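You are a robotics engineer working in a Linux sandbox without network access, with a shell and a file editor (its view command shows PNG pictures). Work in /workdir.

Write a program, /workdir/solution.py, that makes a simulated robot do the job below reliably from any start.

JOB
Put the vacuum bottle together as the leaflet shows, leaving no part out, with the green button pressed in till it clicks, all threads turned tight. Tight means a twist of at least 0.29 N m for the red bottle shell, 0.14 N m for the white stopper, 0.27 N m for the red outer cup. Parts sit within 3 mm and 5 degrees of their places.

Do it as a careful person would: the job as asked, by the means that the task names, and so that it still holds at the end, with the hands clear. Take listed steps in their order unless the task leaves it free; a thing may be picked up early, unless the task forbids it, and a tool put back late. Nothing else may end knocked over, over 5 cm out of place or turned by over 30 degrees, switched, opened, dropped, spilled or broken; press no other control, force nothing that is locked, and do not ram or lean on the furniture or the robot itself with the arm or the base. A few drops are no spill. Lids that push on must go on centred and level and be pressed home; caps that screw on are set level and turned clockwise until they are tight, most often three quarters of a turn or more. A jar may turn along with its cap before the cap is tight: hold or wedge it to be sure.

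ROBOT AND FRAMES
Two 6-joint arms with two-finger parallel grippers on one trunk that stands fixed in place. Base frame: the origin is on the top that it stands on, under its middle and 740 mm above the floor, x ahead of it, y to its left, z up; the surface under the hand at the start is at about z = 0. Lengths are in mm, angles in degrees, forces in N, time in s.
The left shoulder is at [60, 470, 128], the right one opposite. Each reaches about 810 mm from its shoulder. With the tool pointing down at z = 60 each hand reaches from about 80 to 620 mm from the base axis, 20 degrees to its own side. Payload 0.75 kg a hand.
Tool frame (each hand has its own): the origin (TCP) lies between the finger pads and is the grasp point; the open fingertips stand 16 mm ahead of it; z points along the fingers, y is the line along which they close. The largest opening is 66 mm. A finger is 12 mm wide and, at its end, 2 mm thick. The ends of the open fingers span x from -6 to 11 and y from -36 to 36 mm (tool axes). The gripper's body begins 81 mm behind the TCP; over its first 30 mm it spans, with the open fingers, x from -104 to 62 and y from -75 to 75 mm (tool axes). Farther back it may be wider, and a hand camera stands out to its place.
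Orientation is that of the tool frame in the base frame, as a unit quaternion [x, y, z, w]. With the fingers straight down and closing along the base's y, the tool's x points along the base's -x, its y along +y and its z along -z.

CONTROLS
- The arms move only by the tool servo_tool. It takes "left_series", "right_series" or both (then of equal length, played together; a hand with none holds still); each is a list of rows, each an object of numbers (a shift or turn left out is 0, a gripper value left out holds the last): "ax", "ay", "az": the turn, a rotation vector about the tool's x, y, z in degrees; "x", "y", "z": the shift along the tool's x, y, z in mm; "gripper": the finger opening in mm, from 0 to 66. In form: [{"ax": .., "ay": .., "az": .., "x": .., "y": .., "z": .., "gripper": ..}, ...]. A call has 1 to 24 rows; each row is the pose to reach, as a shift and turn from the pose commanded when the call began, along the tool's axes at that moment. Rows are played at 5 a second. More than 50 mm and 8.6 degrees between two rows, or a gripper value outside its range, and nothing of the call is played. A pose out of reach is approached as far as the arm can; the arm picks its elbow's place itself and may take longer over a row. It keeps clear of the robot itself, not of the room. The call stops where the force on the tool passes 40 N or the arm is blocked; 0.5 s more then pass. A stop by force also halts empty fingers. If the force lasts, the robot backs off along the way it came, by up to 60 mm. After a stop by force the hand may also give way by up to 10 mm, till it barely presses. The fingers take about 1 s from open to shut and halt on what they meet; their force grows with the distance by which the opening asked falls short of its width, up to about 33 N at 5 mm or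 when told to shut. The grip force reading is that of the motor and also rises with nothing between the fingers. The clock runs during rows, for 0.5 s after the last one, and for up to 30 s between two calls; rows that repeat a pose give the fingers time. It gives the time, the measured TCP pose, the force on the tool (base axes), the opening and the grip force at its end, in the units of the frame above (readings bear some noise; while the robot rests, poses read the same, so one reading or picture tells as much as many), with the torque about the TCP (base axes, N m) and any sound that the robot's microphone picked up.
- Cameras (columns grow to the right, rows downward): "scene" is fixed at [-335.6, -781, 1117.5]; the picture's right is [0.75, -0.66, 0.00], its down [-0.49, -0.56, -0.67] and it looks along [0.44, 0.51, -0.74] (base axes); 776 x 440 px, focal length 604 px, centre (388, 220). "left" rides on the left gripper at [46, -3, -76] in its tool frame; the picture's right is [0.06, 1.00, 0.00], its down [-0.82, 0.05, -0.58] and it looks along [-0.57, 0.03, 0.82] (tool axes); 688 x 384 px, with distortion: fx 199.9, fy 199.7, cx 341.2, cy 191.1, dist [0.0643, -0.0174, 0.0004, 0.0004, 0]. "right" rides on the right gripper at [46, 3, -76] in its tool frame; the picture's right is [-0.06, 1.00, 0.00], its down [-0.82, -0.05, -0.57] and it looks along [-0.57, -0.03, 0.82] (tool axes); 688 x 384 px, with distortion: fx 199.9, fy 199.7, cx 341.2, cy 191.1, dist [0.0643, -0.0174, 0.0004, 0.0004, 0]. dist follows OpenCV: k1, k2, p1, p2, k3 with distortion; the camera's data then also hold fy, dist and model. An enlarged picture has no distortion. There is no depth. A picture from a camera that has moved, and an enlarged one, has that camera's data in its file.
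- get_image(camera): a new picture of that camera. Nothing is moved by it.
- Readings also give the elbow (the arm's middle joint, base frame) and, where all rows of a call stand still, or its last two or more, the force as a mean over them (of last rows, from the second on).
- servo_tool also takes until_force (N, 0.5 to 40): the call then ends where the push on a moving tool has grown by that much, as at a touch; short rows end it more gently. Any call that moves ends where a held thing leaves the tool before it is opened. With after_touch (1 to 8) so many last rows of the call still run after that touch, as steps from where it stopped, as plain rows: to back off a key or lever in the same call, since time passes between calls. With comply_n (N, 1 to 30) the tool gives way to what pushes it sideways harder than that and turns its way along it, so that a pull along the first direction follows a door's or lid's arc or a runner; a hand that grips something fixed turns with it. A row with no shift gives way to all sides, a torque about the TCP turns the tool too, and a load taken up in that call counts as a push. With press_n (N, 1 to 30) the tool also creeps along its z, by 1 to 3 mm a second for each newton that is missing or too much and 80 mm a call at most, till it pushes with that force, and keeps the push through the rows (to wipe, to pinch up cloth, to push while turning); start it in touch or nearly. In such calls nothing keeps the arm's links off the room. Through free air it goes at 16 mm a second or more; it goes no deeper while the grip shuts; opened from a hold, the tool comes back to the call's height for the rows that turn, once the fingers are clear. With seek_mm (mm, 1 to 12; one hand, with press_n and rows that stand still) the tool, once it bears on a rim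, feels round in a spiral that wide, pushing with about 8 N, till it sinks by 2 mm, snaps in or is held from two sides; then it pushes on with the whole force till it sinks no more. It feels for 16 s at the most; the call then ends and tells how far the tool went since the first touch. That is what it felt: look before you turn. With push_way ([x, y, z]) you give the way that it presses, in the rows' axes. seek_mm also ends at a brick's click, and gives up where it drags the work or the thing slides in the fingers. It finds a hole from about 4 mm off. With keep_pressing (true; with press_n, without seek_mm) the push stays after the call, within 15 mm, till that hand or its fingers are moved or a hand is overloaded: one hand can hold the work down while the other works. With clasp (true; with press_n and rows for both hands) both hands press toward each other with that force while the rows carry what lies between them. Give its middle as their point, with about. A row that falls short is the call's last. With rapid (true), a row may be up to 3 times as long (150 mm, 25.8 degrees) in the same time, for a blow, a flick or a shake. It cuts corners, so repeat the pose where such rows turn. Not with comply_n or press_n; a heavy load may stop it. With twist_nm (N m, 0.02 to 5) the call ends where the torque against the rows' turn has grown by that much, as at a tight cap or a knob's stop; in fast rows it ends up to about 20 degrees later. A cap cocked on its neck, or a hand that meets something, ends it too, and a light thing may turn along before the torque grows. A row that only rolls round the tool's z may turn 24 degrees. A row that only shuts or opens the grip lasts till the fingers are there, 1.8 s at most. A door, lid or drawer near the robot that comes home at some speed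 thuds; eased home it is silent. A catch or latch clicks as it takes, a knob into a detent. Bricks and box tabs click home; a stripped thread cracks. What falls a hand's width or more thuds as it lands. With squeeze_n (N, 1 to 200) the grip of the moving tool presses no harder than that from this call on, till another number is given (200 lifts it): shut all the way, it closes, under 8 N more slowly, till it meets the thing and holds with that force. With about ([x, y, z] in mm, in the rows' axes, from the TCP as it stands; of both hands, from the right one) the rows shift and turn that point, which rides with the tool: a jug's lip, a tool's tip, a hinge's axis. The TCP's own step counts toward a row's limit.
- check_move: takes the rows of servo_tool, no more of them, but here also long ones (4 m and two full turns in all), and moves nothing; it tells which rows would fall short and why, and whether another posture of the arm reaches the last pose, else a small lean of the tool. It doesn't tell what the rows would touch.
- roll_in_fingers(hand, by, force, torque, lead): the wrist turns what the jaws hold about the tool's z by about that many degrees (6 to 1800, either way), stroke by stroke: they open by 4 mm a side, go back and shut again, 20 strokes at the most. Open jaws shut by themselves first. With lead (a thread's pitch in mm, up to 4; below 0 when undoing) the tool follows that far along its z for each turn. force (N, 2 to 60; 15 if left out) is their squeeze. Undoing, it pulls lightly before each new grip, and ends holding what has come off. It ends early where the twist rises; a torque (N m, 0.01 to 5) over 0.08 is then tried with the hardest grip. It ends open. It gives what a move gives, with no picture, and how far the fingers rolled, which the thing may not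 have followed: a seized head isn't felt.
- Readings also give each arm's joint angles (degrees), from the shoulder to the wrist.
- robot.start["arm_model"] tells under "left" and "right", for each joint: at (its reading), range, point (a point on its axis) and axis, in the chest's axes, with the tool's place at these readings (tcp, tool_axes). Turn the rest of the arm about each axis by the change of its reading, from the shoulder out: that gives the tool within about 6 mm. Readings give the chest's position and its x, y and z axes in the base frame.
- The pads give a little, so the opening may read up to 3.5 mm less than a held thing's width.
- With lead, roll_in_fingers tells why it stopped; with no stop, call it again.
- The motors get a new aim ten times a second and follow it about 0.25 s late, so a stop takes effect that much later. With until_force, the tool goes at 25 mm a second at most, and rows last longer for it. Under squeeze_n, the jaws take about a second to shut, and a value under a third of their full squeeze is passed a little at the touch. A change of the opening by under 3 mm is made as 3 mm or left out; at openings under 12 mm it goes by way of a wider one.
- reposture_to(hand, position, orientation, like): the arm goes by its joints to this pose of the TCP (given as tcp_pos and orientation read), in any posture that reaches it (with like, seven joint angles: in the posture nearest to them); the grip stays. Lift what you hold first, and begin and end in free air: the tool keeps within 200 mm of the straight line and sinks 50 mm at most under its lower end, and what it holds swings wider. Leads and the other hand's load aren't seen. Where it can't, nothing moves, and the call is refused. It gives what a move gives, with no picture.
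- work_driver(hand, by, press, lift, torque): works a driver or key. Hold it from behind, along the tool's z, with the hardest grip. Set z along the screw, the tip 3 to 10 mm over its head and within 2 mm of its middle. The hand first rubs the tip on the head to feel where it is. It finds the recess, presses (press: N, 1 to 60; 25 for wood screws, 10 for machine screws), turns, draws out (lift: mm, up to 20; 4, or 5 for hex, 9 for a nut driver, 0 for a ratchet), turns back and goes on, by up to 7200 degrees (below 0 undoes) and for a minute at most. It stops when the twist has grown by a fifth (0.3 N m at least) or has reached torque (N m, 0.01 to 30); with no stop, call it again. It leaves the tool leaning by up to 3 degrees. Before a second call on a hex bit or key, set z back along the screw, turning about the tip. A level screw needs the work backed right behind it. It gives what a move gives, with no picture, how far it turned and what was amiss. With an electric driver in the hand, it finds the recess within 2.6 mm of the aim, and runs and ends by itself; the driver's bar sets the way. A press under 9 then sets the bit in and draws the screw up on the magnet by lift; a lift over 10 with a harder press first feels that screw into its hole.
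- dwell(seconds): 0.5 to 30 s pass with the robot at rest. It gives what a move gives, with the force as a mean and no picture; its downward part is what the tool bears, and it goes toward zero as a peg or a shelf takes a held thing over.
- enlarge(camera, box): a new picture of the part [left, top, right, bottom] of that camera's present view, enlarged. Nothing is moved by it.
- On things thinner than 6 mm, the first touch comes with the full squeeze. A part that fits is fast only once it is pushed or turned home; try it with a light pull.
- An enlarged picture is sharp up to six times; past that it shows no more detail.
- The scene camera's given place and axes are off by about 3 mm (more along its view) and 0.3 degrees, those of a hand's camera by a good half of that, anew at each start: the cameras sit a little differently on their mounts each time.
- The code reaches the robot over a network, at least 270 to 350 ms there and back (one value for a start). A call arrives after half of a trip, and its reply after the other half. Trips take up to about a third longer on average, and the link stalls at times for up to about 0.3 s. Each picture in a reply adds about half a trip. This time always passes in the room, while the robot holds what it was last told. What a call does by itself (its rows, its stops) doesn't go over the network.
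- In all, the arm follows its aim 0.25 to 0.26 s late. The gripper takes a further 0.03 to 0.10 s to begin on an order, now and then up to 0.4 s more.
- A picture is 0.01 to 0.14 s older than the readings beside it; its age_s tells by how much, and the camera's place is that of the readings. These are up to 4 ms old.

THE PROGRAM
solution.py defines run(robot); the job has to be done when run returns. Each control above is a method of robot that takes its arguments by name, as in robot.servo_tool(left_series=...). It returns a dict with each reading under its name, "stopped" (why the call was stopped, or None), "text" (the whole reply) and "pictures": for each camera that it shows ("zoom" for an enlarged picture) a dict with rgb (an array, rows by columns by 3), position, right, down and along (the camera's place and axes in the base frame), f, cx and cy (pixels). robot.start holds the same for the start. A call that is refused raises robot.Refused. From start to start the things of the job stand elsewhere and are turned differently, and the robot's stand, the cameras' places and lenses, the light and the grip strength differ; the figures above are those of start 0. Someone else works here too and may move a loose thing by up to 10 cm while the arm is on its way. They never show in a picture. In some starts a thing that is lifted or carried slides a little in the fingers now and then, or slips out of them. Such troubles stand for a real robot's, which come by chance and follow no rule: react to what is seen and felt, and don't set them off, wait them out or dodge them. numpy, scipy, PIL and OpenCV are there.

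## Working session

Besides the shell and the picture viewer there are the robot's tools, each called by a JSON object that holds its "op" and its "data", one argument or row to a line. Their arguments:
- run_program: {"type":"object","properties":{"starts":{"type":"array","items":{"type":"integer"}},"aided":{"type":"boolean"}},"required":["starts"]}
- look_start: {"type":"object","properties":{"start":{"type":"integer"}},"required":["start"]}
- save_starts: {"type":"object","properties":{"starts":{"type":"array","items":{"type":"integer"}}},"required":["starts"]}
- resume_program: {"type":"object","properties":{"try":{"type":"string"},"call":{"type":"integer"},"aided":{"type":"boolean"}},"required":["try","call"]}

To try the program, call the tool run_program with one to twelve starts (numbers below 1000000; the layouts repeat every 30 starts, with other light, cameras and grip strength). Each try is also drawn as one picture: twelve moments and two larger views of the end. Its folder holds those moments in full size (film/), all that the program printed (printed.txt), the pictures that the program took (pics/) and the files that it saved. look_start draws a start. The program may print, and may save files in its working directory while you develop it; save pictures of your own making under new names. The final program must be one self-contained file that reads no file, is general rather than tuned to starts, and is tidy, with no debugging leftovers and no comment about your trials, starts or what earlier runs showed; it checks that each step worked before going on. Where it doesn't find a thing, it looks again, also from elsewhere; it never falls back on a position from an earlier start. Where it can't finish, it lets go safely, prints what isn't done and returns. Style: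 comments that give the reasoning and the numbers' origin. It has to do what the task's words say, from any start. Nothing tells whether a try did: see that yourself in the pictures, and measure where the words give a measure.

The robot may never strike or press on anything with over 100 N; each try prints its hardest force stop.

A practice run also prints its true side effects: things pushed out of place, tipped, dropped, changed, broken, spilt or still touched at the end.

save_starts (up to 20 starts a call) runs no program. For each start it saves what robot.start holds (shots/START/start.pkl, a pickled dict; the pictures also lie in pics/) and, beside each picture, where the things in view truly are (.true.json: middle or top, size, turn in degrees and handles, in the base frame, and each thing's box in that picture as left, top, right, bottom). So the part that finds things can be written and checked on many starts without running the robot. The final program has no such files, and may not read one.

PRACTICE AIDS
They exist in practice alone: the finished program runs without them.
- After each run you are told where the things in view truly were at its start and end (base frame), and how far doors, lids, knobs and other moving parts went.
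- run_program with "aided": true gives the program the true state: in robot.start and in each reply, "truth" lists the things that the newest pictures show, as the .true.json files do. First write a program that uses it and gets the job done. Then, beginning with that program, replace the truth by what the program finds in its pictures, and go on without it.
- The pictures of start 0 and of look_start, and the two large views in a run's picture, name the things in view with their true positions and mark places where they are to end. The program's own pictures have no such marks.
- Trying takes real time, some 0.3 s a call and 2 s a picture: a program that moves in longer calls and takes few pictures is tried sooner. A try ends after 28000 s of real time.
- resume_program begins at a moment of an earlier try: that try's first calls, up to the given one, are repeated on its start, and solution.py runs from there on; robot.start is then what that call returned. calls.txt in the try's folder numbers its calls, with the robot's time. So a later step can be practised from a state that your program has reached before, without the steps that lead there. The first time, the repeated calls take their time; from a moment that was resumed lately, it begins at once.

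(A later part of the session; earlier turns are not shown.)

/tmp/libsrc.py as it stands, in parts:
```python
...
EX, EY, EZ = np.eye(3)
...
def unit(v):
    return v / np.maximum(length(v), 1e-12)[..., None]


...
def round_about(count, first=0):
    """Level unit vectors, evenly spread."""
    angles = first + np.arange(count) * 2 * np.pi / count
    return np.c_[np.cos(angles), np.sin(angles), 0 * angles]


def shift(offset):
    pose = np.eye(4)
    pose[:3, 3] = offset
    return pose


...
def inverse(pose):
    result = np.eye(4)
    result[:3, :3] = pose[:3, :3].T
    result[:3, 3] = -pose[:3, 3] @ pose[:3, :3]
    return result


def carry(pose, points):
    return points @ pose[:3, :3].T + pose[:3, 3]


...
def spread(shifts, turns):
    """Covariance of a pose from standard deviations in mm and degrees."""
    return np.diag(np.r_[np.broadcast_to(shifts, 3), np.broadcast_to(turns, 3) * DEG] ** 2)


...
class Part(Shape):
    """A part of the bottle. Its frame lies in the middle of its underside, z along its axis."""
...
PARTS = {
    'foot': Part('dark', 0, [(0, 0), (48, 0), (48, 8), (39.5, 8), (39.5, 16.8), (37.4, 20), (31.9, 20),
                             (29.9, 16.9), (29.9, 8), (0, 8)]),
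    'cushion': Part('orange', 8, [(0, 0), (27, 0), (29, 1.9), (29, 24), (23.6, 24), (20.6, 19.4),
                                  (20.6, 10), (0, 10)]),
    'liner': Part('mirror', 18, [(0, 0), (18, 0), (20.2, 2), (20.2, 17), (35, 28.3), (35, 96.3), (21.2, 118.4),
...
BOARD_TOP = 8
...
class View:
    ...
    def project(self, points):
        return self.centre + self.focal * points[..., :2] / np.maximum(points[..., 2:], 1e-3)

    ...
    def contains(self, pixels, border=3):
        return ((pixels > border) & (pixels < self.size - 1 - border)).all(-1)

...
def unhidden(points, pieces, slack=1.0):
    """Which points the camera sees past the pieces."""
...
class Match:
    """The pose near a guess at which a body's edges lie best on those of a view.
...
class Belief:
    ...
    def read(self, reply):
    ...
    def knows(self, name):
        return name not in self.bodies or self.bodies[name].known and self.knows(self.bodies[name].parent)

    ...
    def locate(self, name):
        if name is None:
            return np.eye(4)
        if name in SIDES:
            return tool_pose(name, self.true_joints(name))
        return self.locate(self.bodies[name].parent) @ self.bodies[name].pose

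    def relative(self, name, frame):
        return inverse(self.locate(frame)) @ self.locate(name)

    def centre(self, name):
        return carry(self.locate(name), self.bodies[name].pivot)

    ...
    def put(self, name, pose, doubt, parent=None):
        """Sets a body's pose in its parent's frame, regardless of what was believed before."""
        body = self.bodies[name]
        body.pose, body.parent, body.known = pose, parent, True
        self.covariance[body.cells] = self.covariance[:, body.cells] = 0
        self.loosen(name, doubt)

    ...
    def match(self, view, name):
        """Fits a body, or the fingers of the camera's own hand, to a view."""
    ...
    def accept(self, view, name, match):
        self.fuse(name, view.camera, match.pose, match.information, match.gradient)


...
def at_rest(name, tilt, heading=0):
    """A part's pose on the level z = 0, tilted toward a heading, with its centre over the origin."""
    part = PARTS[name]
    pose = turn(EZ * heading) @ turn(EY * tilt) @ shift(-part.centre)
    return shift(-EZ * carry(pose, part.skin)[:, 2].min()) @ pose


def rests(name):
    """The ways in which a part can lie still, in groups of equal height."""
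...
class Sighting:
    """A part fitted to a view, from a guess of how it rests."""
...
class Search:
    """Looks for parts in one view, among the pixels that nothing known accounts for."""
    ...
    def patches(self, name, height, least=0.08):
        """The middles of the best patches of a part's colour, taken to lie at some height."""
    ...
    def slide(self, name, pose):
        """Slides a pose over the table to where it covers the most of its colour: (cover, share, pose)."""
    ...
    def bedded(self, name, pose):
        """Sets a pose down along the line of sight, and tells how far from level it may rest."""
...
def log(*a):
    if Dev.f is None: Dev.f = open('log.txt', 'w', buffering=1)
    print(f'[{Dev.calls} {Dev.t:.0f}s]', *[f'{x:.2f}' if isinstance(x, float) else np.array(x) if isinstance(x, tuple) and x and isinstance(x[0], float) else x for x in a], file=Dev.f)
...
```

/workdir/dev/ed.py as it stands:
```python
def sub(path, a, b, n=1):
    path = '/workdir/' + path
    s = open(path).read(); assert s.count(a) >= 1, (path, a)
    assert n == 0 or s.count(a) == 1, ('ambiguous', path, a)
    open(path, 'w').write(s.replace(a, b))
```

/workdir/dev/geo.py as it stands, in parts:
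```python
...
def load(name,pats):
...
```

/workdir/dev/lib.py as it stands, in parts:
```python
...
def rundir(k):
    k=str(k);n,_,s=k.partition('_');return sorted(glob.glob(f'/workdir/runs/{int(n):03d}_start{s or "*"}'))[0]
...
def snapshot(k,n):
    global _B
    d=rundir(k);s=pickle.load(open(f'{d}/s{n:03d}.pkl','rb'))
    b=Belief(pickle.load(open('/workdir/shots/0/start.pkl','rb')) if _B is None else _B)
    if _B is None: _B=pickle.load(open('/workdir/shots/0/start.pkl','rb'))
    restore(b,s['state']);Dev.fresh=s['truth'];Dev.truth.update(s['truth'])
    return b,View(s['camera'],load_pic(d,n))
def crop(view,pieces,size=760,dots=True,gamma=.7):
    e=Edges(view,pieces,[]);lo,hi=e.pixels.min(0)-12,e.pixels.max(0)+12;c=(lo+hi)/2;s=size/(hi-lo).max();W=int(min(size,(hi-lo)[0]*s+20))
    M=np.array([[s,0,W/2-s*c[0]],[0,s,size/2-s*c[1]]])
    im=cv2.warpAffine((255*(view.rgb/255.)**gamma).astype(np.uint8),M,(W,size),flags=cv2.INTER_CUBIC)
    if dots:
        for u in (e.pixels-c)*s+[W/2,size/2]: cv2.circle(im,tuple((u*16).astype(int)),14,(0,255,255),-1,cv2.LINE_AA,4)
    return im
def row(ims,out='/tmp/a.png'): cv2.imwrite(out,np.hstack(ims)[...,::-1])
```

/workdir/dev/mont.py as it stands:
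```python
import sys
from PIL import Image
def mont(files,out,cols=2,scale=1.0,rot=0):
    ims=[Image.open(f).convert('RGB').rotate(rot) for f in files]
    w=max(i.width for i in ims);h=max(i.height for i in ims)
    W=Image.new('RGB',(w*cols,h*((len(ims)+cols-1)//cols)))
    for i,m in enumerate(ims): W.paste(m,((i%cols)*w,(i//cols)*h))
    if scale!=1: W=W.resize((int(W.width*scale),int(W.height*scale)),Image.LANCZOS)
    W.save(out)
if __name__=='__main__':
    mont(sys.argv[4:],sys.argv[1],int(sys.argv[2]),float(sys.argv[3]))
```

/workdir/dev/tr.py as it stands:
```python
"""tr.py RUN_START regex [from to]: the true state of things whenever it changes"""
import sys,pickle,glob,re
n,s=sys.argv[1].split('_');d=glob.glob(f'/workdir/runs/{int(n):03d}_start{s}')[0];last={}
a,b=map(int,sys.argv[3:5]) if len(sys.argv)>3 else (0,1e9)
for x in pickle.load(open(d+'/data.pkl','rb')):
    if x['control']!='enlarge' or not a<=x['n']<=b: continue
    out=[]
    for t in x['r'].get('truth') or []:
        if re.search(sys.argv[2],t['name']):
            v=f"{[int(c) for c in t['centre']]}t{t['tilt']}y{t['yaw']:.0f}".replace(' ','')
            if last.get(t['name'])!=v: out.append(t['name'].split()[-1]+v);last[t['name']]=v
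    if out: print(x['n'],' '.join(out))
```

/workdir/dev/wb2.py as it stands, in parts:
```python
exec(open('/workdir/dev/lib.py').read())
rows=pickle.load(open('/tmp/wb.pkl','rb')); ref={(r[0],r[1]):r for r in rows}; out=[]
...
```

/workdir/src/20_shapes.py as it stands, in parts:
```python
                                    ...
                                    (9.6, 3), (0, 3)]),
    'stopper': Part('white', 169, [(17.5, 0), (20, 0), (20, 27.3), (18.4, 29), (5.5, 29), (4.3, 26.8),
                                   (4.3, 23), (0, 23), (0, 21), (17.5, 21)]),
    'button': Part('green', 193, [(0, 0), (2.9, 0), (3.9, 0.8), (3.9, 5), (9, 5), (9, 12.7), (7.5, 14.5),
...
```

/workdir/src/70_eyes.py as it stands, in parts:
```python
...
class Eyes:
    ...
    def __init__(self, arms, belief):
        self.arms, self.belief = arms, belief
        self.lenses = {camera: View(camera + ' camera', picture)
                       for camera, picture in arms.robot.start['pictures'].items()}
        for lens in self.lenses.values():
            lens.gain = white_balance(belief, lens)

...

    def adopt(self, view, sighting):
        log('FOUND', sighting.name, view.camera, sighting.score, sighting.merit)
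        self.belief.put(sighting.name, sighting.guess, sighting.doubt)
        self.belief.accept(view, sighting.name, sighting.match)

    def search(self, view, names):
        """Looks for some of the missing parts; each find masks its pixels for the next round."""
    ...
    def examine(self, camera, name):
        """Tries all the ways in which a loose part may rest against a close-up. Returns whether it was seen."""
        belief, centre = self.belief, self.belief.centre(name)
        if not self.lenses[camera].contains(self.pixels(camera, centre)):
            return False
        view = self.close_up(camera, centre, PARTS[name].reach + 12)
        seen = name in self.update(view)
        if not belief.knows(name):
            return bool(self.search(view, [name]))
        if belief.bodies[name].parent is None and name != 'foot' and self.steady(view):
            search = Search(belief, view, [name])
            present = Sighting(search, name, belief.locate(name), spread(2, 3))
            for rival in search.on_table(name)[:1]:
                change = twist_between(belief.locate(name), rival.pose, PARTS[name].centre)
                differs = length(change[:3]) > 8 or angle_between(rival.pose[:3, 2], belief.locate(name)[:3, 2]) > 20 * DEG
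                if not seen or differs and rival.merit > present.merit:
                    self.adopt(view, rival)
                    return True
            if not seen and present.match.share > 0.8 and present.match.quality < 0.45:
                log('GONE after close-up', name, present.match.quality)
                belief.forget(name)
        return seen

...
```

```bash
cd /workdir && python3 dev/tr.py 36_81 stopper | tail -5; cat > /tmp/v.py <<'EOF'
exec(open('/workdir/dev/lib.py').read())
ims=[]
for n in (488,494,502,518):
    b,v=snapshot('36_81',n)
    pose=shift((212,271,8))
    if not b.knows('stopper'): b.put('stopper',pose,spread(1,1))
    print(n,v.camera,b.locate('stopper')[:3,2],b.centre('stopper'))
    ims.append(crop(v,[(PARTS['stopper'],b.relative('stopper',v.camera))],380,False,1))
row(ims)
EOF
python3 /tmp/v.py
```

```text
1 stopper[163,270,19]t14y-31
481 stopper[212,271,23]t180y-129
488 scene camera [0. 0. 1.] [212.  271.   22.5]
494 left camera [ 0.  0. -1.] [219.93 270.5   22.51]
502 left camera [-0. -0.  1.] [220.2  271.48  23.37]
518 left camera [-0. -0.  1.] [220.13 272.18  22.81]
```

View /tmp/a.png

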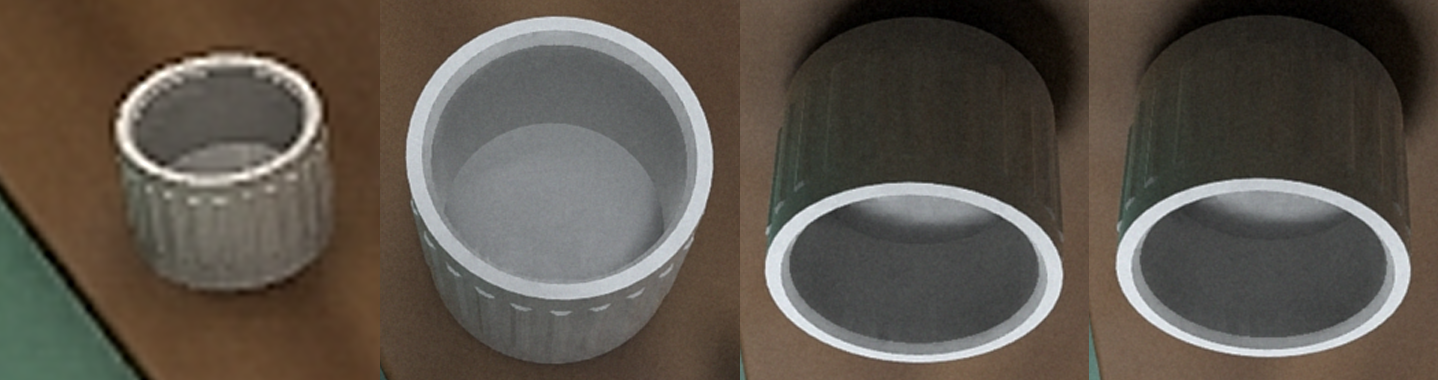

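```bash
cd /workdir && cat > /tmp/v.py <<'EOF'
exec(open('/workdir/dev/lib.py').read())
d=rundir('36_81'); gains=pickle.load(open(d+'/ck_stopper2.pkl','rb'))['gains']
ims=[]
for n in (488,494,502):
    b,v=snapshot('36_81',n); v.gain=gains[v.camera.split()[0]]
    S=Search(b,v,['stopper']); name='stopper'
    found=[]
    for group in rests(name):
        for spot in S.patches(name, BOARD_TOP + carry(group[0], S.parts[name].middle)[2]):
            tries = [S.slide(name, shift((*spot[:2], BOARD_TOP)) @ pose) for pose in group]
            for _, share, pose in sorted(tries, key=lambda t: -t[0])[:3]:
                if share > 0.1:
                    s=Sighting(S, name, *S.bedded(name, pose))
                    if s.merit>-1e9:
                        print(n,s.pose[:3,2],carry(s.pose,PARTS[name].centre),'q %.2f n %d m %.1f merit %.1f shading %.2f score %.2f'%(s.match.quality,len(s.match.edges),s.match.merit,s.merit,s.shading,s.score))
                        if abs(s.pose[2,2])>.9 and n==494 and len(ims)<2 and s.match.quality>.6: ims.append(crop(v,[(PARTS[name],s.match.pose)],600,True,1))
row(ims)
EOF
python3 /tmp/v.py; for x in "69 61" "71 51" "77 46"; do set -- $x; grep -E "^\[($(($2-1))|$2|$(($2+1))) " runs/036_start$1/log.txt | grep -v "      " | cut -c1-220; done
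```

```text
488 [-0. -0.  1.] [220.7  272.5   22.58] q 0.79 n 100 m 35.7 merit 43.8 shading 0.17 score 1.16
488 [-0. -0.  1.] [220.77 272.7   22.48] q 0.80 n 100 m 35.8 merit 43.9 shading 0.18 score 1.17
488 [-0. -0.  1.] [220.63 272.28  22.68] q 0.77 n 100 m 34.5 merit 42.7 shading 0.18 score 1.15
488 [-0. -0.  1.] [220.75 272.64  22.49] q 0.79 n 100 m 35.7 merit 43.9 shading 0.18 score 1.16
488 [-0.33 -0.94 -0.04] [217.82 264.47  28.1 ] q 0.79 n 106 m 29.9 merit 30.6 shading 0.05 score 1.16
488 [0.33 0.94 0.05] [218.28 265.57  28.29] q 0.80 n 88 m 29.7 merit 28.3 shading -0.12 score 1.17
488 [0.35 0.93 0.07] [218.03 265.36  28.28] q 0.77 n 88 m 28.2 merit 27.6 shading -0.05 score 1.11
488 [-1.    0.01 -0.05] [216.22 264.1   28.52] q 0.55 n 82 m 13.0 merit 13.2 shading 0.02 score 0.80
488 [-0.31 -0.95 -0.04] [217.73 263.97  28.49] q 0.79 n 106 m 30.3 merit 30.3 shading -0.00 score 1.17
488 [-0.34 -0.94 -0.05] [217.55 263.97  28.53] q 0.78 n 106 m 29.1 merit 29.9 shading 0.06 score 1.14
488 [0.33 0.94 0.05] [218.61 266.49  27.57] q 0.80 n 88 m 30.2 merit 28.7 shading -0.13 score 1.17
488 [0.38 0.92 0.07] [218.43 266.54  27.45] q 0.78 n 89 m 28.5 merit 27.6 shading -0.08 score 1.14
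488 [1.   0.04 0.03] [217.02 264.6   27.15] q 0.53 n 92 m 14.3 merit 14.2 shading -0.01 score 0.82
488 [-0.83  0.56 -0.05] [219.03 262.66  27.52] q 0.55 n 94 m 14.9 merit 14.9 shading -0.01 score 0.83
488 [0.15 0.98 0.13] [218.06 266.56  27.4 ] q 0.65 n 93 m 21.1 merit 21.1 shading -0.00 score 0.99
488 [ 0.85 -0.52  0.01] [220.25 264.48  27.29] q 0.50 n 82 m 8.8 merit 9.4 shading 0.06 score 0.76
488 [ 0.  0. -1.] [219.89 270.39  22.51] q 0.83 n 93 m 45.9 merit 53.7 shading 0.67 score 1.20
488 [ 0.  0. -1.] [219.94 270.53  22.39] q 0.83 n 93 m 46.1 merit 53.9 shading 0.67 score 1.20
488 [ 0.  0. -1.] [219.86 270.3   22.58] q 0.82 n 93 m 45.7 merit 53.5 shading 0.67 score 1.19
488 [ 0.  0. -1.] [219.94 270.53  22.39] q 0.83 n 93 m 46.1 merit 53.9 shading 0.67 score 1.20
494 [-0. -0.  1.] [219.83 270.52  24.49] q 0.68 n 504 m 109.5 merit 133.0 shading 0.37 score 1.05
494 [-0. -0.  1.] [219.83 270.52  24.49] q 0.68 n 504 m 109.5 merit 133.0 shading 0.37 score 1.05
494 [-0. -0.  1.] [219.83 270.52  24.49] q 0.68 n 504 m 109.7 merit 133.1 shading 0.37 score 1.05
494 [-0. -0.  1.] [219.83 270.52  24.49] q 0.68 n 504 m 109.6 merit 133.2 shading 0.38 score 1.05
494 [ 0. -0. -1.] [219.75 270.4   22.96] q 0.63 n 470 m 100.0 merit 117.1 shading 0.66 score 1.00
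494 [ 0. -0. -1.] [219.75 270.4   22.95] q 0.63 n 470 m 99.9 merit 117.0 shading 0.66 score 1.00
494 [ 0. -0. -1.] [219.75 270.4   22.95] q 0.63 n 470 m 100.1 merit 117.3 shading 0.66 score 1.01
494 [ 0. -0. -1.] [219.75 270.4   22.96] q 0.63 n 470 m 100.0 merit 117.1 shading 0.66 score 1.00
502 [-0.01 -0.01  1.  ] [220.25 269.99  21.08] q 0.56 n 408 m 75.3 merit 102.3 shading 0.61 score 0.53
502 [-0.   -0.01  1.  ] [220.08 272.75  24.55] q 0.58 n 419 m 79.7 merit 107.2 shading 0.62 score 0.78
502 [0.   0.01 1.  ] [219.91 274.2   21.31] q 0.41 n 420 m -1.8 merit 25.7 shading 0.62 score 0.40
502 [ 0.   -0.01 -1.  ] [220.02 273.26  23.58] q 0.74 n 426 m 173.2 merit 190.3 shading 0.69 score 0.96
502 [ 0.   -0.01 -1.  ] [220.02 273.26  23.58] q 0.74 n 426 m 173.3 merit 190.3 shading 0.69 score 0.96
[60 114s] LOOK right camera f405
[61 117s]   . servo r 6 tcp [199.5 -99.1  37.1] lag [-0.04 -0.16 -0.37 -0.15  0.26  0.33] F [0.2, 1.3, 1.3] M [-0.04, -0.05, -0.01] w 53.40 3.90 stopped in row 6 (right hand): the held thing left the tool; the commanded 
[61 117s] GRIP cushion 53.40 3.90
[62 119s]   . servo r 7 tcp [200.2 -96.5  84.3] lag [ 0.06 -0.78 -0.55 -0.06 -0.21  0.13] F [-0.4, -0.8, -2.7] M [0.07, 0.01, 0.0] w 54.20 5.50  
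[50 96s] LOOK left camera f406
[51 98s]   . servo l 6 tcp [250.4 171.8  38.8] lag [ 0.27 -0.33 -0.08  0.21 -0.2  -0.05] F [-1.7, 0.1, 2.4] M [-0.04, 0.02, 0.0] w 50.90 23.50 stopped in row 6 (left hand): the held thing left the tool; the commanded pos
[51 98s] GRIP cushion 50.90 23.50
[52 101s]   . servo l 7 tcp [251.3 170.4  85.3] lag [ 0.02 -0.27 -1.08 -0.1   0.3   0.32] F [-0.2, 0.0, -2.3] M [-0.01, -0.02, 0.02] w 54.00 6.90  
[45 86s]   . servo r 2 tcp [258.1  72.6  38.3] lag [-0.02 -1.26 -0.55 -0.17 -0.06  0.36] F [0.5, -0.8, 0.3] M [0.02, -0.01, 0.02] w 65.90 0.00  
[46 89s]   . servo r 6 tcp [257.8  72.9  38.2] lag [-0.06 -1.27 -0.53 -0.18 -0.04 -0.14] F [0.2, 0.7, -0.9] M [0.02, -0.02, 0.0] w 52.90 0.40 stopped in row 6 (right hand): the held thing left the tool; the commanded pos
[46 89s] GRIP cushion 52.90 0.40
[47 91s]   . servo r 7 tcp [258.5  75.2  91.1] lag [ 0.02 -0.96 -0.91  0.07  0.35 -0.4 ] F [-0.9, 0.8, -3.1] M [0.01, -0.03, -0.04] w 54.40 6.90  
```

View /tmp/a.png

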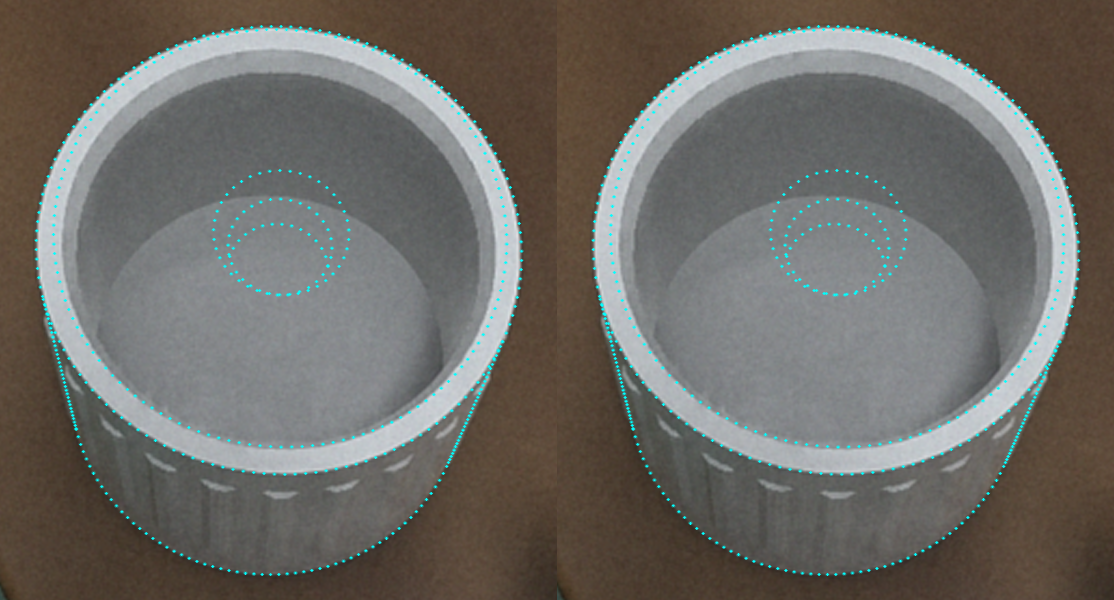

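```bash
cd /workdir && dev/S 36_66 | awk '/STEP ring 1/{f=1} /STEP strainer/{f=0} f' | cut -c1-230; python3 dev/tr.py 36_66 ring | tail -12; echo; dev/S 36_80 | awk '/STEP stopper 1/{f=1} /SCREW/{f=0} f' | cut -c1-230;  python3 dev/tr.py 36_80 stopper | head; echo; dev/S 36_81 | awk '/STEP shell 1/{f=1} /SCREW/{f=0} f' | cut -c1-230 | head -20;  python3 dev/tr.py 36_81 shell | head -5
```

```text
[377 660s] STEP ring 1 
[381 667s] PLAN ring 1.49 left
[390 681s] GRIP ring 31.40 27.70
[392 683s] HOVER ring 1.25 2.00
[393 686s] . servo l 16 tcp [352.1 319.4 129. ] lag [-19.54 -0.07 -22.33 -8.84 21.29 30.9 ] F [-0.7, 0.6, -1.4] M [0.01, 0.0, 0.0] w 24.60 0.10 stopped in row 7 (le
[393 686s] SETBACK ring the arm was stopped on its way
[395 687s] HOLD ring False 24.60 [ 0.56 -0.82]
[399 695s] STEP ring 2 
[400 695s] ON STACK? ring 0
[402 695s] FOUND ring scene camera 1.03 191.02
[404 695s] PLAN ring 1.44 left
[412 715s] GRIP ring 31.40 27.70
[413 718s] . servo l 7 tcp [380.6 352.2 68. ] lag [ 0.04 -1.03 -0.99 0.14 -0.02 -0.38] F [-1.6, -0.1, -1.4] M [0.0, -0.05, 0.01] w 23.60 1.20 stopped in row 7 (left h
[413 718s] SETBACK ring the hand was stopped
[415 719s] HOLD ring False 24.60 [ 0.61 -0.72]
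[419 727s] STEP ring 3 
[420 727s] ON STACK? ring 0
[422 727s] FOUND ring scene camera 1.06 196.56
[424 727s] PLAN ring 1.43 left
[434 749s] GRIP ring 31.40 27.60
[436 752s] HOVER ring 1.11 2.00
[439 759s] PECK ring 37 [0. 0. 0.]
[447 770s] PECK ring 25 [0. 0. 0.]
[458 784s] ORIENT left False [0.58 0.64 0.64 0.64 0.62]
[458 784s] DOWN? ring [0.85 1.24 0.64]
[464 797s] ON SEAT? ring 1.23 0.21 0.92
[464 797s] SEATED? ring [1.23 0.21 0.92]
638 button[291,-393,56]t2y-23
640 button[305,8,236]t1y9
644 button[306,9,218]t0y9
647 button[306,8,210]t0y9
651 button[306,8,209]t0y11
669 button[306,8,208]t0y11
708 ring[304,-5,155]t0y-97 button[305,9,208]t0y11
712 button[306,9,208]t0y11
762 ring[305,10,31]t0y-147
810 ring[306,9,31]t0y-148 ring[304,-6,155]t0y-98 button[306,9,208]t0y10
838 ring[306,9,31]t0y-150 ring[304,-6,155]t0y-99 button[306,8,208]t0y8
850 ring[306,9,31]t0y-151 ring[303,-6,155]t0y-104 button[306,9,208]t0y4

[449 811s] STEP stopper 1 
[452 811s] PLAN stopper 1.37 left
[462 830s] GRIP stopper 38.80 27.40
[464 832s] HOVER stopper 0.41 6.00
[465 835s] . servo l 16 tcp [210.9 284.6 140.3] lag [ -3.56 21.18 -36.05 2.59 13.26 61.58] F [-1.0, 2.0, -1.4] M [-0.04, -0.07, 0.01] w 29.50 0.10 stopped in row 5
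[465 835s] SETBACK stopper the arm was stopped on its way
[467 836s] HOLD stopper False 29.50 [ 0.95 -0.94]
[471 845s] STEP stopper 2 
[472 845s] ON STACK? stopper 0
[473 845s] FOUND stopper scene camera 0.99 44.00
[476 845s] PLAN stopper inf None
[476 845s] STOPOVER 4.90 ['2.406940036786422' 'left']
[487 878s] GRIP stopper 39.00 27.40
[489 880s] SET DOWN 2.82 [[ 0.87 0.5 0. ]
 [218.87 289.94 27.66]]
[503 913s] STEP stopper 3 
[508 921s] PLAN stopper 2.50 left
[516 936s] GRIP stopper 38.80 26.10
[518 939s] HOVER stopper 0.08 6.00
[521 946s] PECK stopper 18 [0. 0. 0.]
[535 966s] DOWN? stopper [1.61 5.67 0.07]
[541 976s] ON SEAT? stopper 1.51 6.02 0.14
1 stopper[170,329,20]t21y-46
464 stopper[170,330,60]t21y-46
467 stopper[87,295,15]t180y-163
489 stopper[85,296,54]t179y-163
492 stopper[223,300,67]t89y-56
494 stopper[222,299,39]t89y-57
503 stopper[220,305,28]t90y-58
518 stopper[219,305,67]t90y-59
521 stopper[308,60,232]t1y-98
525 stopper[309,60,213]t0y-98

[177 327s] STEP shell 1 
[180 327s] PLAN shell 7.48 left
[183 338s] ORIENT left True [0.66 0.51 0.65 0.63 0.66]
[190 349s] GRIP shell 48.60 32.20
[191 351s] . servo l 7 tcp [440. 141.7 97.6] lag [-0.01 -1.98 -1.3 -0.54 0.51 -0.26] F [0.4, 0.4, 0.7] M [0.01, 0.06, -0.03] w 41.80 0.10 stopped in row 7 (left han
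[191 351s] SETBACK shell the hand was stopped
[193 352s] HOLD shell False 41.80 [0.91 0.11]
[198 368s] STEP shell 2 
[199 368s] ON STACK? shell 0
[200 368s] FOUND shell scene camera 1.04 117.74
[203 368s] PLAN shell 7.86 left
[212 390s] GRIP shell 48.50 33.20
[214 393s] HOVER shell 0.83 6.00
[217 401s] PECK shell 155 [0. 0. 0.]
[231 427s] PECK shell 12 [0. 0. 0.]
[244 444s] DOWN? shell [1.27 7.43 0.63]
[251 459s] ON SEAT? shell 0.46 4.43 0.26
1 shell[370,139,51]t90y1
193 shell[375,144,51]t90y91
214 shell[376,144,91]t90y93
217 shell[307,-41,272]t1y151
223 shell[307,-40,264]t0y151
```

```bash
cd /workdir && cat > dev/circ.py <<'EOF'
"""circles(view, pose): score of edge strength for circles (r,z) about a part's axis, over several views"""
def circle_scores(views, rs, zs, shape=None):
    out=np.zeros((len(rs),len(zs)))
    for v,pose in views:
        g=cv2.GaussianBlur(v.log.mean(2),(0,0),.6); gx,gy=cv2.Sobel(g,cv2.CV_32F,1,0)/8,cv2.Sobel(g,cv2.CV_32F,0,1)/8
        o=round_about(120); t=o[:,[1,0,2]]*[-1,1,0]
        for i,r in enumerate(rs):
            for j,z in enumerate(zs):
                P=carry(pose,r*o+z*EZ); u=v.project(P); n=unit(v.project(P+.05*t@pose[:3,:3].T)-u)[:,::-1]*[1,-1]
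                ok=v.contains(u)
                if shape is not None: ok&=unhidden(P,[(shape,pose)],2.5)
                u=np.float32(u)[None]
                d=cv2.remap(gx,u[...,0],u[...,1],cv2.INTER_LINEAR)[0]*n[:,0]+cv2.remap(gy,u[...,0],u[...,1],cv2.INTER_LINEAR)[0]*n[:,1]
                out[i,j]+=(np.minimum(abs(d),.02)*ok).sum()/(ok.sum()+15)
    return out/len(views)/.02
def peaks(sc,rs,zs,k=8):
    from scipy.ndimage import maximum_filter
    m=(sc==maximum_filter(sc,5)); I=np.argwhere(m); I=I[np.argsort(-sc[m])][:k]
    return [(round(float(rs[i]),1),round(float(zs[j]),1),round(float(sc[i,j]),2)) for i,j in I]
EOF
cat > /tmp/v.py <<'EOF'
exec(open('/workdir/dev/lib.py').read()); exec(open('/workdir/dev/circ.py').read())
name='stopper'; views=[]
outer=Part('white',0,[(0,0),(20,0),(20,27.3),(18.4,29),(0,29)])
for n,c in ((494,(219.75,270.4)),(502,(220,273.2)),(518,(220,273.2))):
    b,v=snapshot('36_81',n)
    pose=shift((*c,8))@at_rest(name,np.pi); into=inverse(b.locate(v.camera)); R=np.kron(np.eye(2),into[:3,:3])
    m=Match(v,lambda p:[(outer,p)],outer.centre,into@pose,R@spread((3,3,3),(1,1,1))@R.T,[])
    print(m.quality,carry(inverse(into)@m.pose,outer.centre)); views.append((v,m.pose))
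rs,zs=np.arange(12,21,.15),np.arange(-1.5,29,.4)
hollow=Part('white',0,[(17.3,0),(19.8,0),(19.8,29),(0,29),(0,28),(17.3,28)])
for vs in ([views[0]],views[1:],views): print(peaks(circle_scores(vs,rs,zs,hollow),rs,zs,10))
EOF
python3 /tmp/v.py
```

```text
0.7761192290719472 [219.84 270.53  22.69]
0.7939795601438322 [220.06 273.11  23.39]
0.8015685228033048 [219.86 273.    21.48]
[(19.8, -0.3, 0.89), (19.8, 0.1, 0.89), (20.0, -0.3, 0.89), (20.0, 0.1, 0.89), (20.0, 0.5, 0.89), (20.1, -0.3, 0.89), (20.1, 0.1, 0.89), (20.1, 0.5, 0.89), (18.0, 0.5, 0.89), (18.2, 0.1, 0.89)]
[(18.0, 0.1, 0.89), (17.9, -0.3, 0.89), (16.7, 0.9, 0.89), (18.0, -0.3, 0.89), (17.9, 0.1, 0.89), (17.6, 0.1, 0.89), (16.5, 1.3, 0.89), (16.7, 1.3, 0.89), (17.7, 0.1, 0.89), (17.7, -0.3, 0.89)]
[(20.1, 0.5, 0.89), (19.8, 0.1, 0.89), (20.0, -0.3, 0.89), (19.7, 0.1, 0.89), (20.1, 0.1, 0.89), (20.1, -0.3, 0.89), (20.0, 0.5, 0.89), (20.0, 0.1, 0.89), (17.9, -0.3, 0.89), (17.9, 0.1, 0.89)]
```

```bash
cd /workdir && sed -i 's/np.minimum(abs(d),.02)/.02*np.tanh(abs(d)\/.05)*3/' dev/circ.py && cat >> /tmp/v.py <<'EOF'
cand=Part('white',0,[(17.9, 0), (20, 0), (20, 27.3), (18.4, 29), (5.5, 29), (4.3, 26.8),(4.3, 24), (0, 24), (0, 23), (16.9, 23),(16.9,1.8)])
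row([crop(v,[(cand,p)],520,True,.8) for v,p in views[:2]])
EOF
python3 /tmp/v.py
```

```text
0.7761192290719472 [219.84 270.53  22.69]
0.7939795601438322 [220.06 273.11  23.39]
0.8015685228033048 [219.86 273.    21.48]
[(20.0, 0.1, 2.66), (17.9, 0.1, 2.43), (17.1, 2.1, 2.23), (19.8, 28.1, 2.19), (20.1, 26.5, 2.16), (19.4, 2.5, 1.99), (18.2, 3.7, 1.97), (20.4, 4.5, 1.72), (16.8, 20.1, 1.69), (18.2, 22.5, 1.6)]
[(20.1, 0.1, 2.67), (17.9, 0.1, 2.59), (16.7, 1.3, 2.58), (19.8, 27.7, 2.18), (19.1, 1.3, 2.03), (18.9, -1.1, 2.0), (12.3, 20.1, 1.64), (13.1, 20.9, 1.63), (13.8, 21.3, 1.6), (15.9, -1.5, 1.59)]
[(20.0, 0.1, 2.67), (17.9, 0.1, 2.54), (17.0, 1.7, 2.37), (19.8, 27.7, 2.18), (19.1, -1.1, 1.69), (18.5, -1.5, 1.65), (15.9, -1.5, 1.29), (15.2, -1.5, 1.27), (19.1, 2.9, 1.27), (16.8, 20.1, 1.23)]
```

View /tmp/a.png

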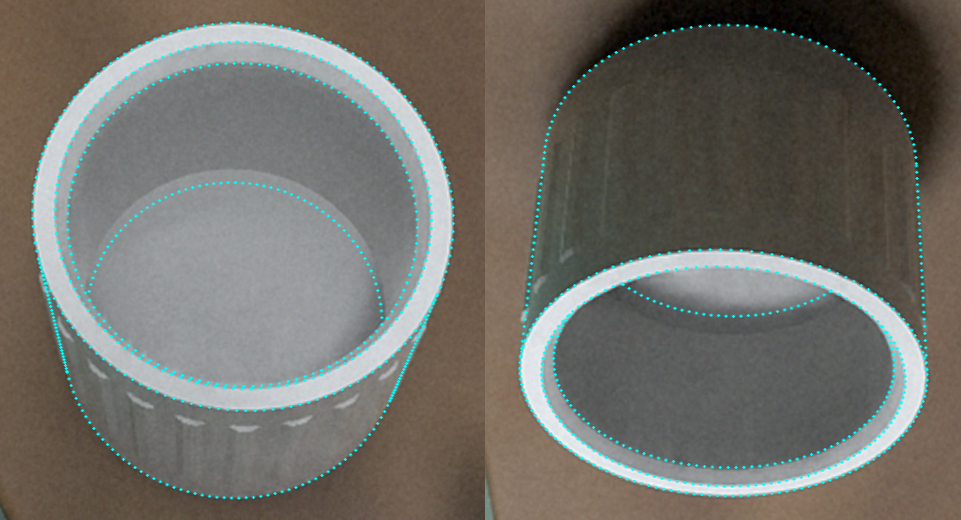

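```bash
cd /workdir && cat > /tmp/e3.py <<'EOF'
import sys; sys.path.insert(0,'dev')
from ed import sub
sub('src/20_shapes.py','''[(17.5, 0), (20, 0), (20, 27.3), (18.4, 29), (5.5, 29), (4.3, 26.8),
                                   (4.3, 23), (0, 23), (0, 21), (17.5, 21)]''','''[(17.9, 0), (20, 0), (20, 27.3), (18.4, 29), (5.5, 29), (4.3, 26.8),
                                   (4.3, 23), (0, 23), (0, 20), (16.9, 20), (16.9, 1.8)]''')
sub('src/70_eyes.py','''        for lens in self.lenses.values():
''','''        self.leads = {}  # by how much each part's way of resting has beaten another
        for lens in self.lenses.values():
''')
sub('src/70_eyes.py','''    def adopt(self, view, sighting):
''','''    def adopt(self, view, sighting, lead=0):
''')
sub('src/70_eyes.py','''        self.belief.accept(view, sighting.name, sighting.match)
''','''        self.belief.accept(view, sighting.name, sighting.match)
        self.leads[sighting.name] = lead
''')
sub('src/70_eyes.py','''                if not seen or differs and rival.merit > present.merit:
                    self.adopt(view, rival)
''','''                lead = rival.merit - max(present.merit, 0)  # where two views disagree, the clearer one holds
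                if not seen or differs and lead > self.leads.get(name, 0):
                    self.adopt(view, rival, lead * seen)
''')
EOF
python3 /tmp/e3.py; dev/S 36_69 | awk '/STEP shell 1/{f=1} /HOVER/{if(f)exit} f' | cut -c1-200; python3 dev/tr.py 36_69 shell | head -6; echo; dev/S 36_80 | awk '/STEP shell 1/{f=1} /SCREW/{f=0} f' | cut -c1-200; echo;  dev/S 36_76 | awk '/STEP inner cup 1/{f=1} /HOVER/{if(f)exit} f' | cut -c1-200; python3 dev/tr.py 36_76 inner | head -4; echo; python3 dev/tr.py 36_74 'foot|shell' | awk 'NR%2==0' | head -40
```

```text
[188 330s] STEP shell 1 
[191 330s] PLAN shell 4.27 left
[193 338s] ORIENT left True [0.46 0.55 0.53 0.55 0.55]
[196 342s] ORIENT left False [0.47 0.43 0.42 0.43 0.48]
[199 347s] ORIENT left False [0.52 0.44 0.4 0.3 0.4 ]
[200 351s] GRIP shell 40.50 0.10
[200 351s] SETBACK shell the fingers did not close on it
[205 366s] STEP shell 2 
[206 366s] ON STACK? shell 0
[211 366s] LOOKOUT right 30 ['shell']
[214 376s] ORIENT right False [0.7 0.72 0.72 0.71 0.72]
[214 376s] ON STACK? shell 0
[214 376s] LOOKOUT right 0 ['shell']
[218 381s] ON STACK? shell 0
[218 381s] LOOKOUT right 60 ['shell']
[220 387s] FOUND shell right camera 0.80 37.98
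[221 387s] PLAN shell 6.39 right
[230 406s] GRIP shell 48.80 32.30
1 shell[418,125,51]t90y-99
232 shell[418,124,87]t90y60
236 shell[305,-36,274]t3y-48
243 shell[307,-38,263]t0y-48
253 shell[307,-39,131]t0y-49
255 shell[307,-38,119]t1y-48

[156 266s] STEP shell 1 
[159 266s] PLAN shell 6.66 left
[171 291s] GRIP shell 49.00 27.70
[173 293s] HOVER shell 0.66 6.00
[177 308s] PECK shell 155 [0. 0. 0.]
[190 334s] PECK shell 12 [0. 0. 0.]
[208 359s] DOWN? shell [ 0.71 11.25 0.7 ]
[208 359s] SETBACK shell it does not go down to its seat
[211 367s] STEP shell 2 
[211 367s] HOVER shell 0.69 6.00
[213 368s] PECK shell 155 [0. 0. 0.]
[233 405s] PECK shell 12 [0. 0. 0.]
[244 420s] DOWN? shell [0.72 7.83 0.27]
[251 435s] ON SEAT? shell 0.90 7.61 0.83

[668 1188s] STEP inner cup 1 
[671 1188s] PLAN inner cup 0.93 left
[673 1196s] ORIENT left False [0.51 0.51 0.37 0.47 0.54]
[673 1196s] GONE inner cup inner cup 1.00 -0.95
[674 1196s] FOUND inner cup left camera 1.17 83.25
[675 1196s] SETBACK inner cup it lies otherwise than was thought
[677 1205s] STEP inner cup 2 
[680 1205s] PLAN inner cup 0.93 left
[689 1222s] GRIP inner cup 46.80 22.20
1 cup[494,127,30]t0y130
673 cup[493,188,30]t0y131
691 cup[492,188,71]t0y130
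693 cup[315,10,257]t0y114

65 foot[308,-41,18]t0y-90
245 shell[393,150,88]t90y-156
256 shell[308,-41,264]t1y116
266 shell[309,-42,121]t0y117
275 shell[308,-41,122]t0y116
326 shell[306,-44,105]t0y159 foot[306,-44,18]t0y-92
367 shell[304,-47,102]t0y117 foot[304,-47,18]t0y-95
492 shell[304,-47,102]t0y117
598 shell[304,-48,102]t0y116 foot[304,-48,18]t0y-97
698 shell[303,-51,102]t0y108
738 shell[303,-51,102]t0y108 foot[303,-51,18]t0y-102
812 shell[302,-53,102]t0y105 foot[302,-53,18]t0y-105
```

```bash
cd /workdir && V=2 dev/L 36_69 188 221 | grep -E "LOOK|shell|ORIENT|joints|GRIP" | cut -c1-190 | head -70; cd runs/036_start69; python3 ../../dev/mont.py /tmp/m.png 3 0.6 v189.jpg v193.jpg v194.jpg v196.jpg v199.jpg v207.jpg
```

```text
[188 330s] LOOK scene camera f3366
[188 330s]       + shell      q0.54 vis0.41 n211 sur0.2 jump [-0.1 -0.1  0.7] [ 0.  -0.1  0. ] err[ 4.1 55.   1.3] tilt 101.4/90
[188 330s] STEP shell 1 
[189 330s] LOOK scene camera f2000
[189 330s]       + shell      q0.65 vis0.54 n166 sur0.1 jump [0.  0.  0.6] [-0. -0. -0.] err[ 4.1 55.   1.2] tilt 101.5/90
[190 330s] LOOK scene camera f1579
[191 330s] LOOK scene camera f2254
[191 330s]       + shell      q0.61 vis0.58 n203 sur0.1 jump [ 0.  -0.   0.1] [-0.  0.  0.] err[ 4.1 55.   1.2] tilt 101.5/90
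[191 330s] PLAN shell 4.27 left
[193 338s] ORIENT left True [0.46 0.55 0.53 0.55 0.55]
[193 338s] LOOK left camera f190
[193 338s]       - shell      q0.40 vis0.98 n284 sur1.3 jump [-1.4  1.2  1.4] [-0.1 -0.3  0.2] err[ 0.7 50.4  1.6] tilt 95.1/90
[193 338s]       + shell      q0.70 vis0.98 n268 sur3.3 jump [-3.2 -0.   4.7] [ 6.2 -3.5  2.5] err[ 0.7 50.4  1.6] tilt 95.1/90
[193 338s]       joints [ 1.61 -0.06 -0.06 -4.16  0.01  1.67  0.03 -0.   -0.   -0.04  0.    0.02]
[194 338s] LOOK left camera f307
[194 338s]       + shell      q0.57 vis0.98 n442 sur2.1 jump [-0.1  0.9 -1. ] [ 0.1  0.1 -1.1] err[ 0.7 51.2  2. ] tilt 95.2/90
[194 338s]       joints [ 1.59 -0.07  0.02 -4.23 -0.08  1.74  0.03 -0.    0.   -0.04 -0.    0.02]
[196 342s] ORIENT left False [0.47 0.43 0.42 0.43 0.48]
[196 342s] LOOK left camera f405
[196 342s]       - shell      q0.38 vis1.00 n508 sur1.8 jump [ 0.4 -1.2  0.8] [0.5 0.1 0.2] err[ 0.8 51.2  2.1] tilt 95.2/90
[196 342s]       - shell      q0.43 vis1.00 n501 sur3.0 jump [ 0.2 -1.3  8.1] [ 4.5  3.3 -1.6] err[ 0.8 51.2  2.1] tilt 95.2/90
[196 342s]       joints [ 1.56 -0.11  0.01 -4.24 -0.15  1.75  0.02 -0.05  0.03 -0.07 -0.05  0.07]
[199 347s] ORIENT left False [0.52 0.44 0.4  0.3  0.4 ]
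[199 347s] LOOK left camera f404
[199 347s]       - shell      q0.39 vis0.99 n376 sur1.2 jump [0.1 1.2 1.1] [ 0.2 -0.1  0.5] err[ 0.9 51.3  2. ] tilt 95.2/90
[199 347s]       - shell      q0.31 vis1.00 n387 sur3.4 jump [-4.1  3.8 14.7] [  3.  -10.    3.7] err[ 0.9 51.3  2. ] tilt 95.2/90
[199 347s]       joints [ 1.56 -0.06 -0.04 -4.21 -0.06  1.76  0.01 -0.02  0.02 -0.06  0.03  0.09]
[200 351s] GRIP shell 40.50 0.10
[200 351s] SETBACK shell the fingers did not close on it
[205 366s] STEP shell 2 
[206 366s] LOOK scene camera f1886
[206 366s] ON STACK? shell 0
[207 366s] LOOK scene camera f2000
[208 366s] LOOK scene camera f2557
[209 366s] LOOK scene camera f1579
[210 366s] LOOK scene camera f2254
[211 366s] LOOK scene camera f2577
[211 366s] LOOKOUT right 30 ['shell']
[213 376s] LOOK right camera f190
[213 376s]       joints [-0.05  0.78 -0.84 -1.71  2.05 -1.89  0.14  0.08 -0.1   0.08 -0.01  0.02]
[214 376s] ORIENT right False [0.7  0.72 0.72 0.71 0.72]
[214 376s] LOOK right camera f216
[214 376s]       joints [-0.05  0.78 -0.83 -1.71  2.05 -1.89  0.14  0.07 -0.08  0.09 -0.03  0.03]
[214 376s] ON STACK? shell 0
[214 376s] LOOKOUT right 0 ['shell']
[216 381s] LOOK right camera f190
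[216 381s]       joints [-0.05  0.77 -0.83 -1.69  2.04 -1.88  0.08 -0.03 -0.08  0.3  -0.14  0.07]
[217 381s] LOOK right camera f353
[217 381s]       joints [-0.06  0.78 -0.83 -1.68  2.05 -1.89  0.04  0.01 -0.05  0.34 -0.18  0.05]
[218 381s] LOOK right camera f357
[218 381s]       joints [-0.07  0.78 -0.83 -1.67  2.05 -1.9   0.03  0.01 -0.03  0.35 -0.2   0.05]
[218 381s] ON STACK? shell 0
[218 381s] LOOKOUT right 60 ['shell']
[220 387s] LOOK right camera f190
[220 387s]       joints [-0.07  0.78 -0.82 -1.68  2.05 -1.91  0.11  0.05  0.2  -0.1  -0.07 -0.08]
[220 387s] FOUND shell right camera 0.80 37.98
[221 387s] LOOK right camera f935
[221 387s]       + shell      q0.58 vis0.89 n471 sur2.6 jump [-0.6  0.7  0.7] [ 1.   0.2 -0.7] err[ 0.8 -1.1 -0.7] tilt 89.7/90
[221 387s]       joints [-0.04  0.77 -0.82 -1.68  2.05 -1.9   0.08 -0.06  0.23 -0.06 -0.06 -0.08]
[221 387s] PLAN shell 6.39 right
```

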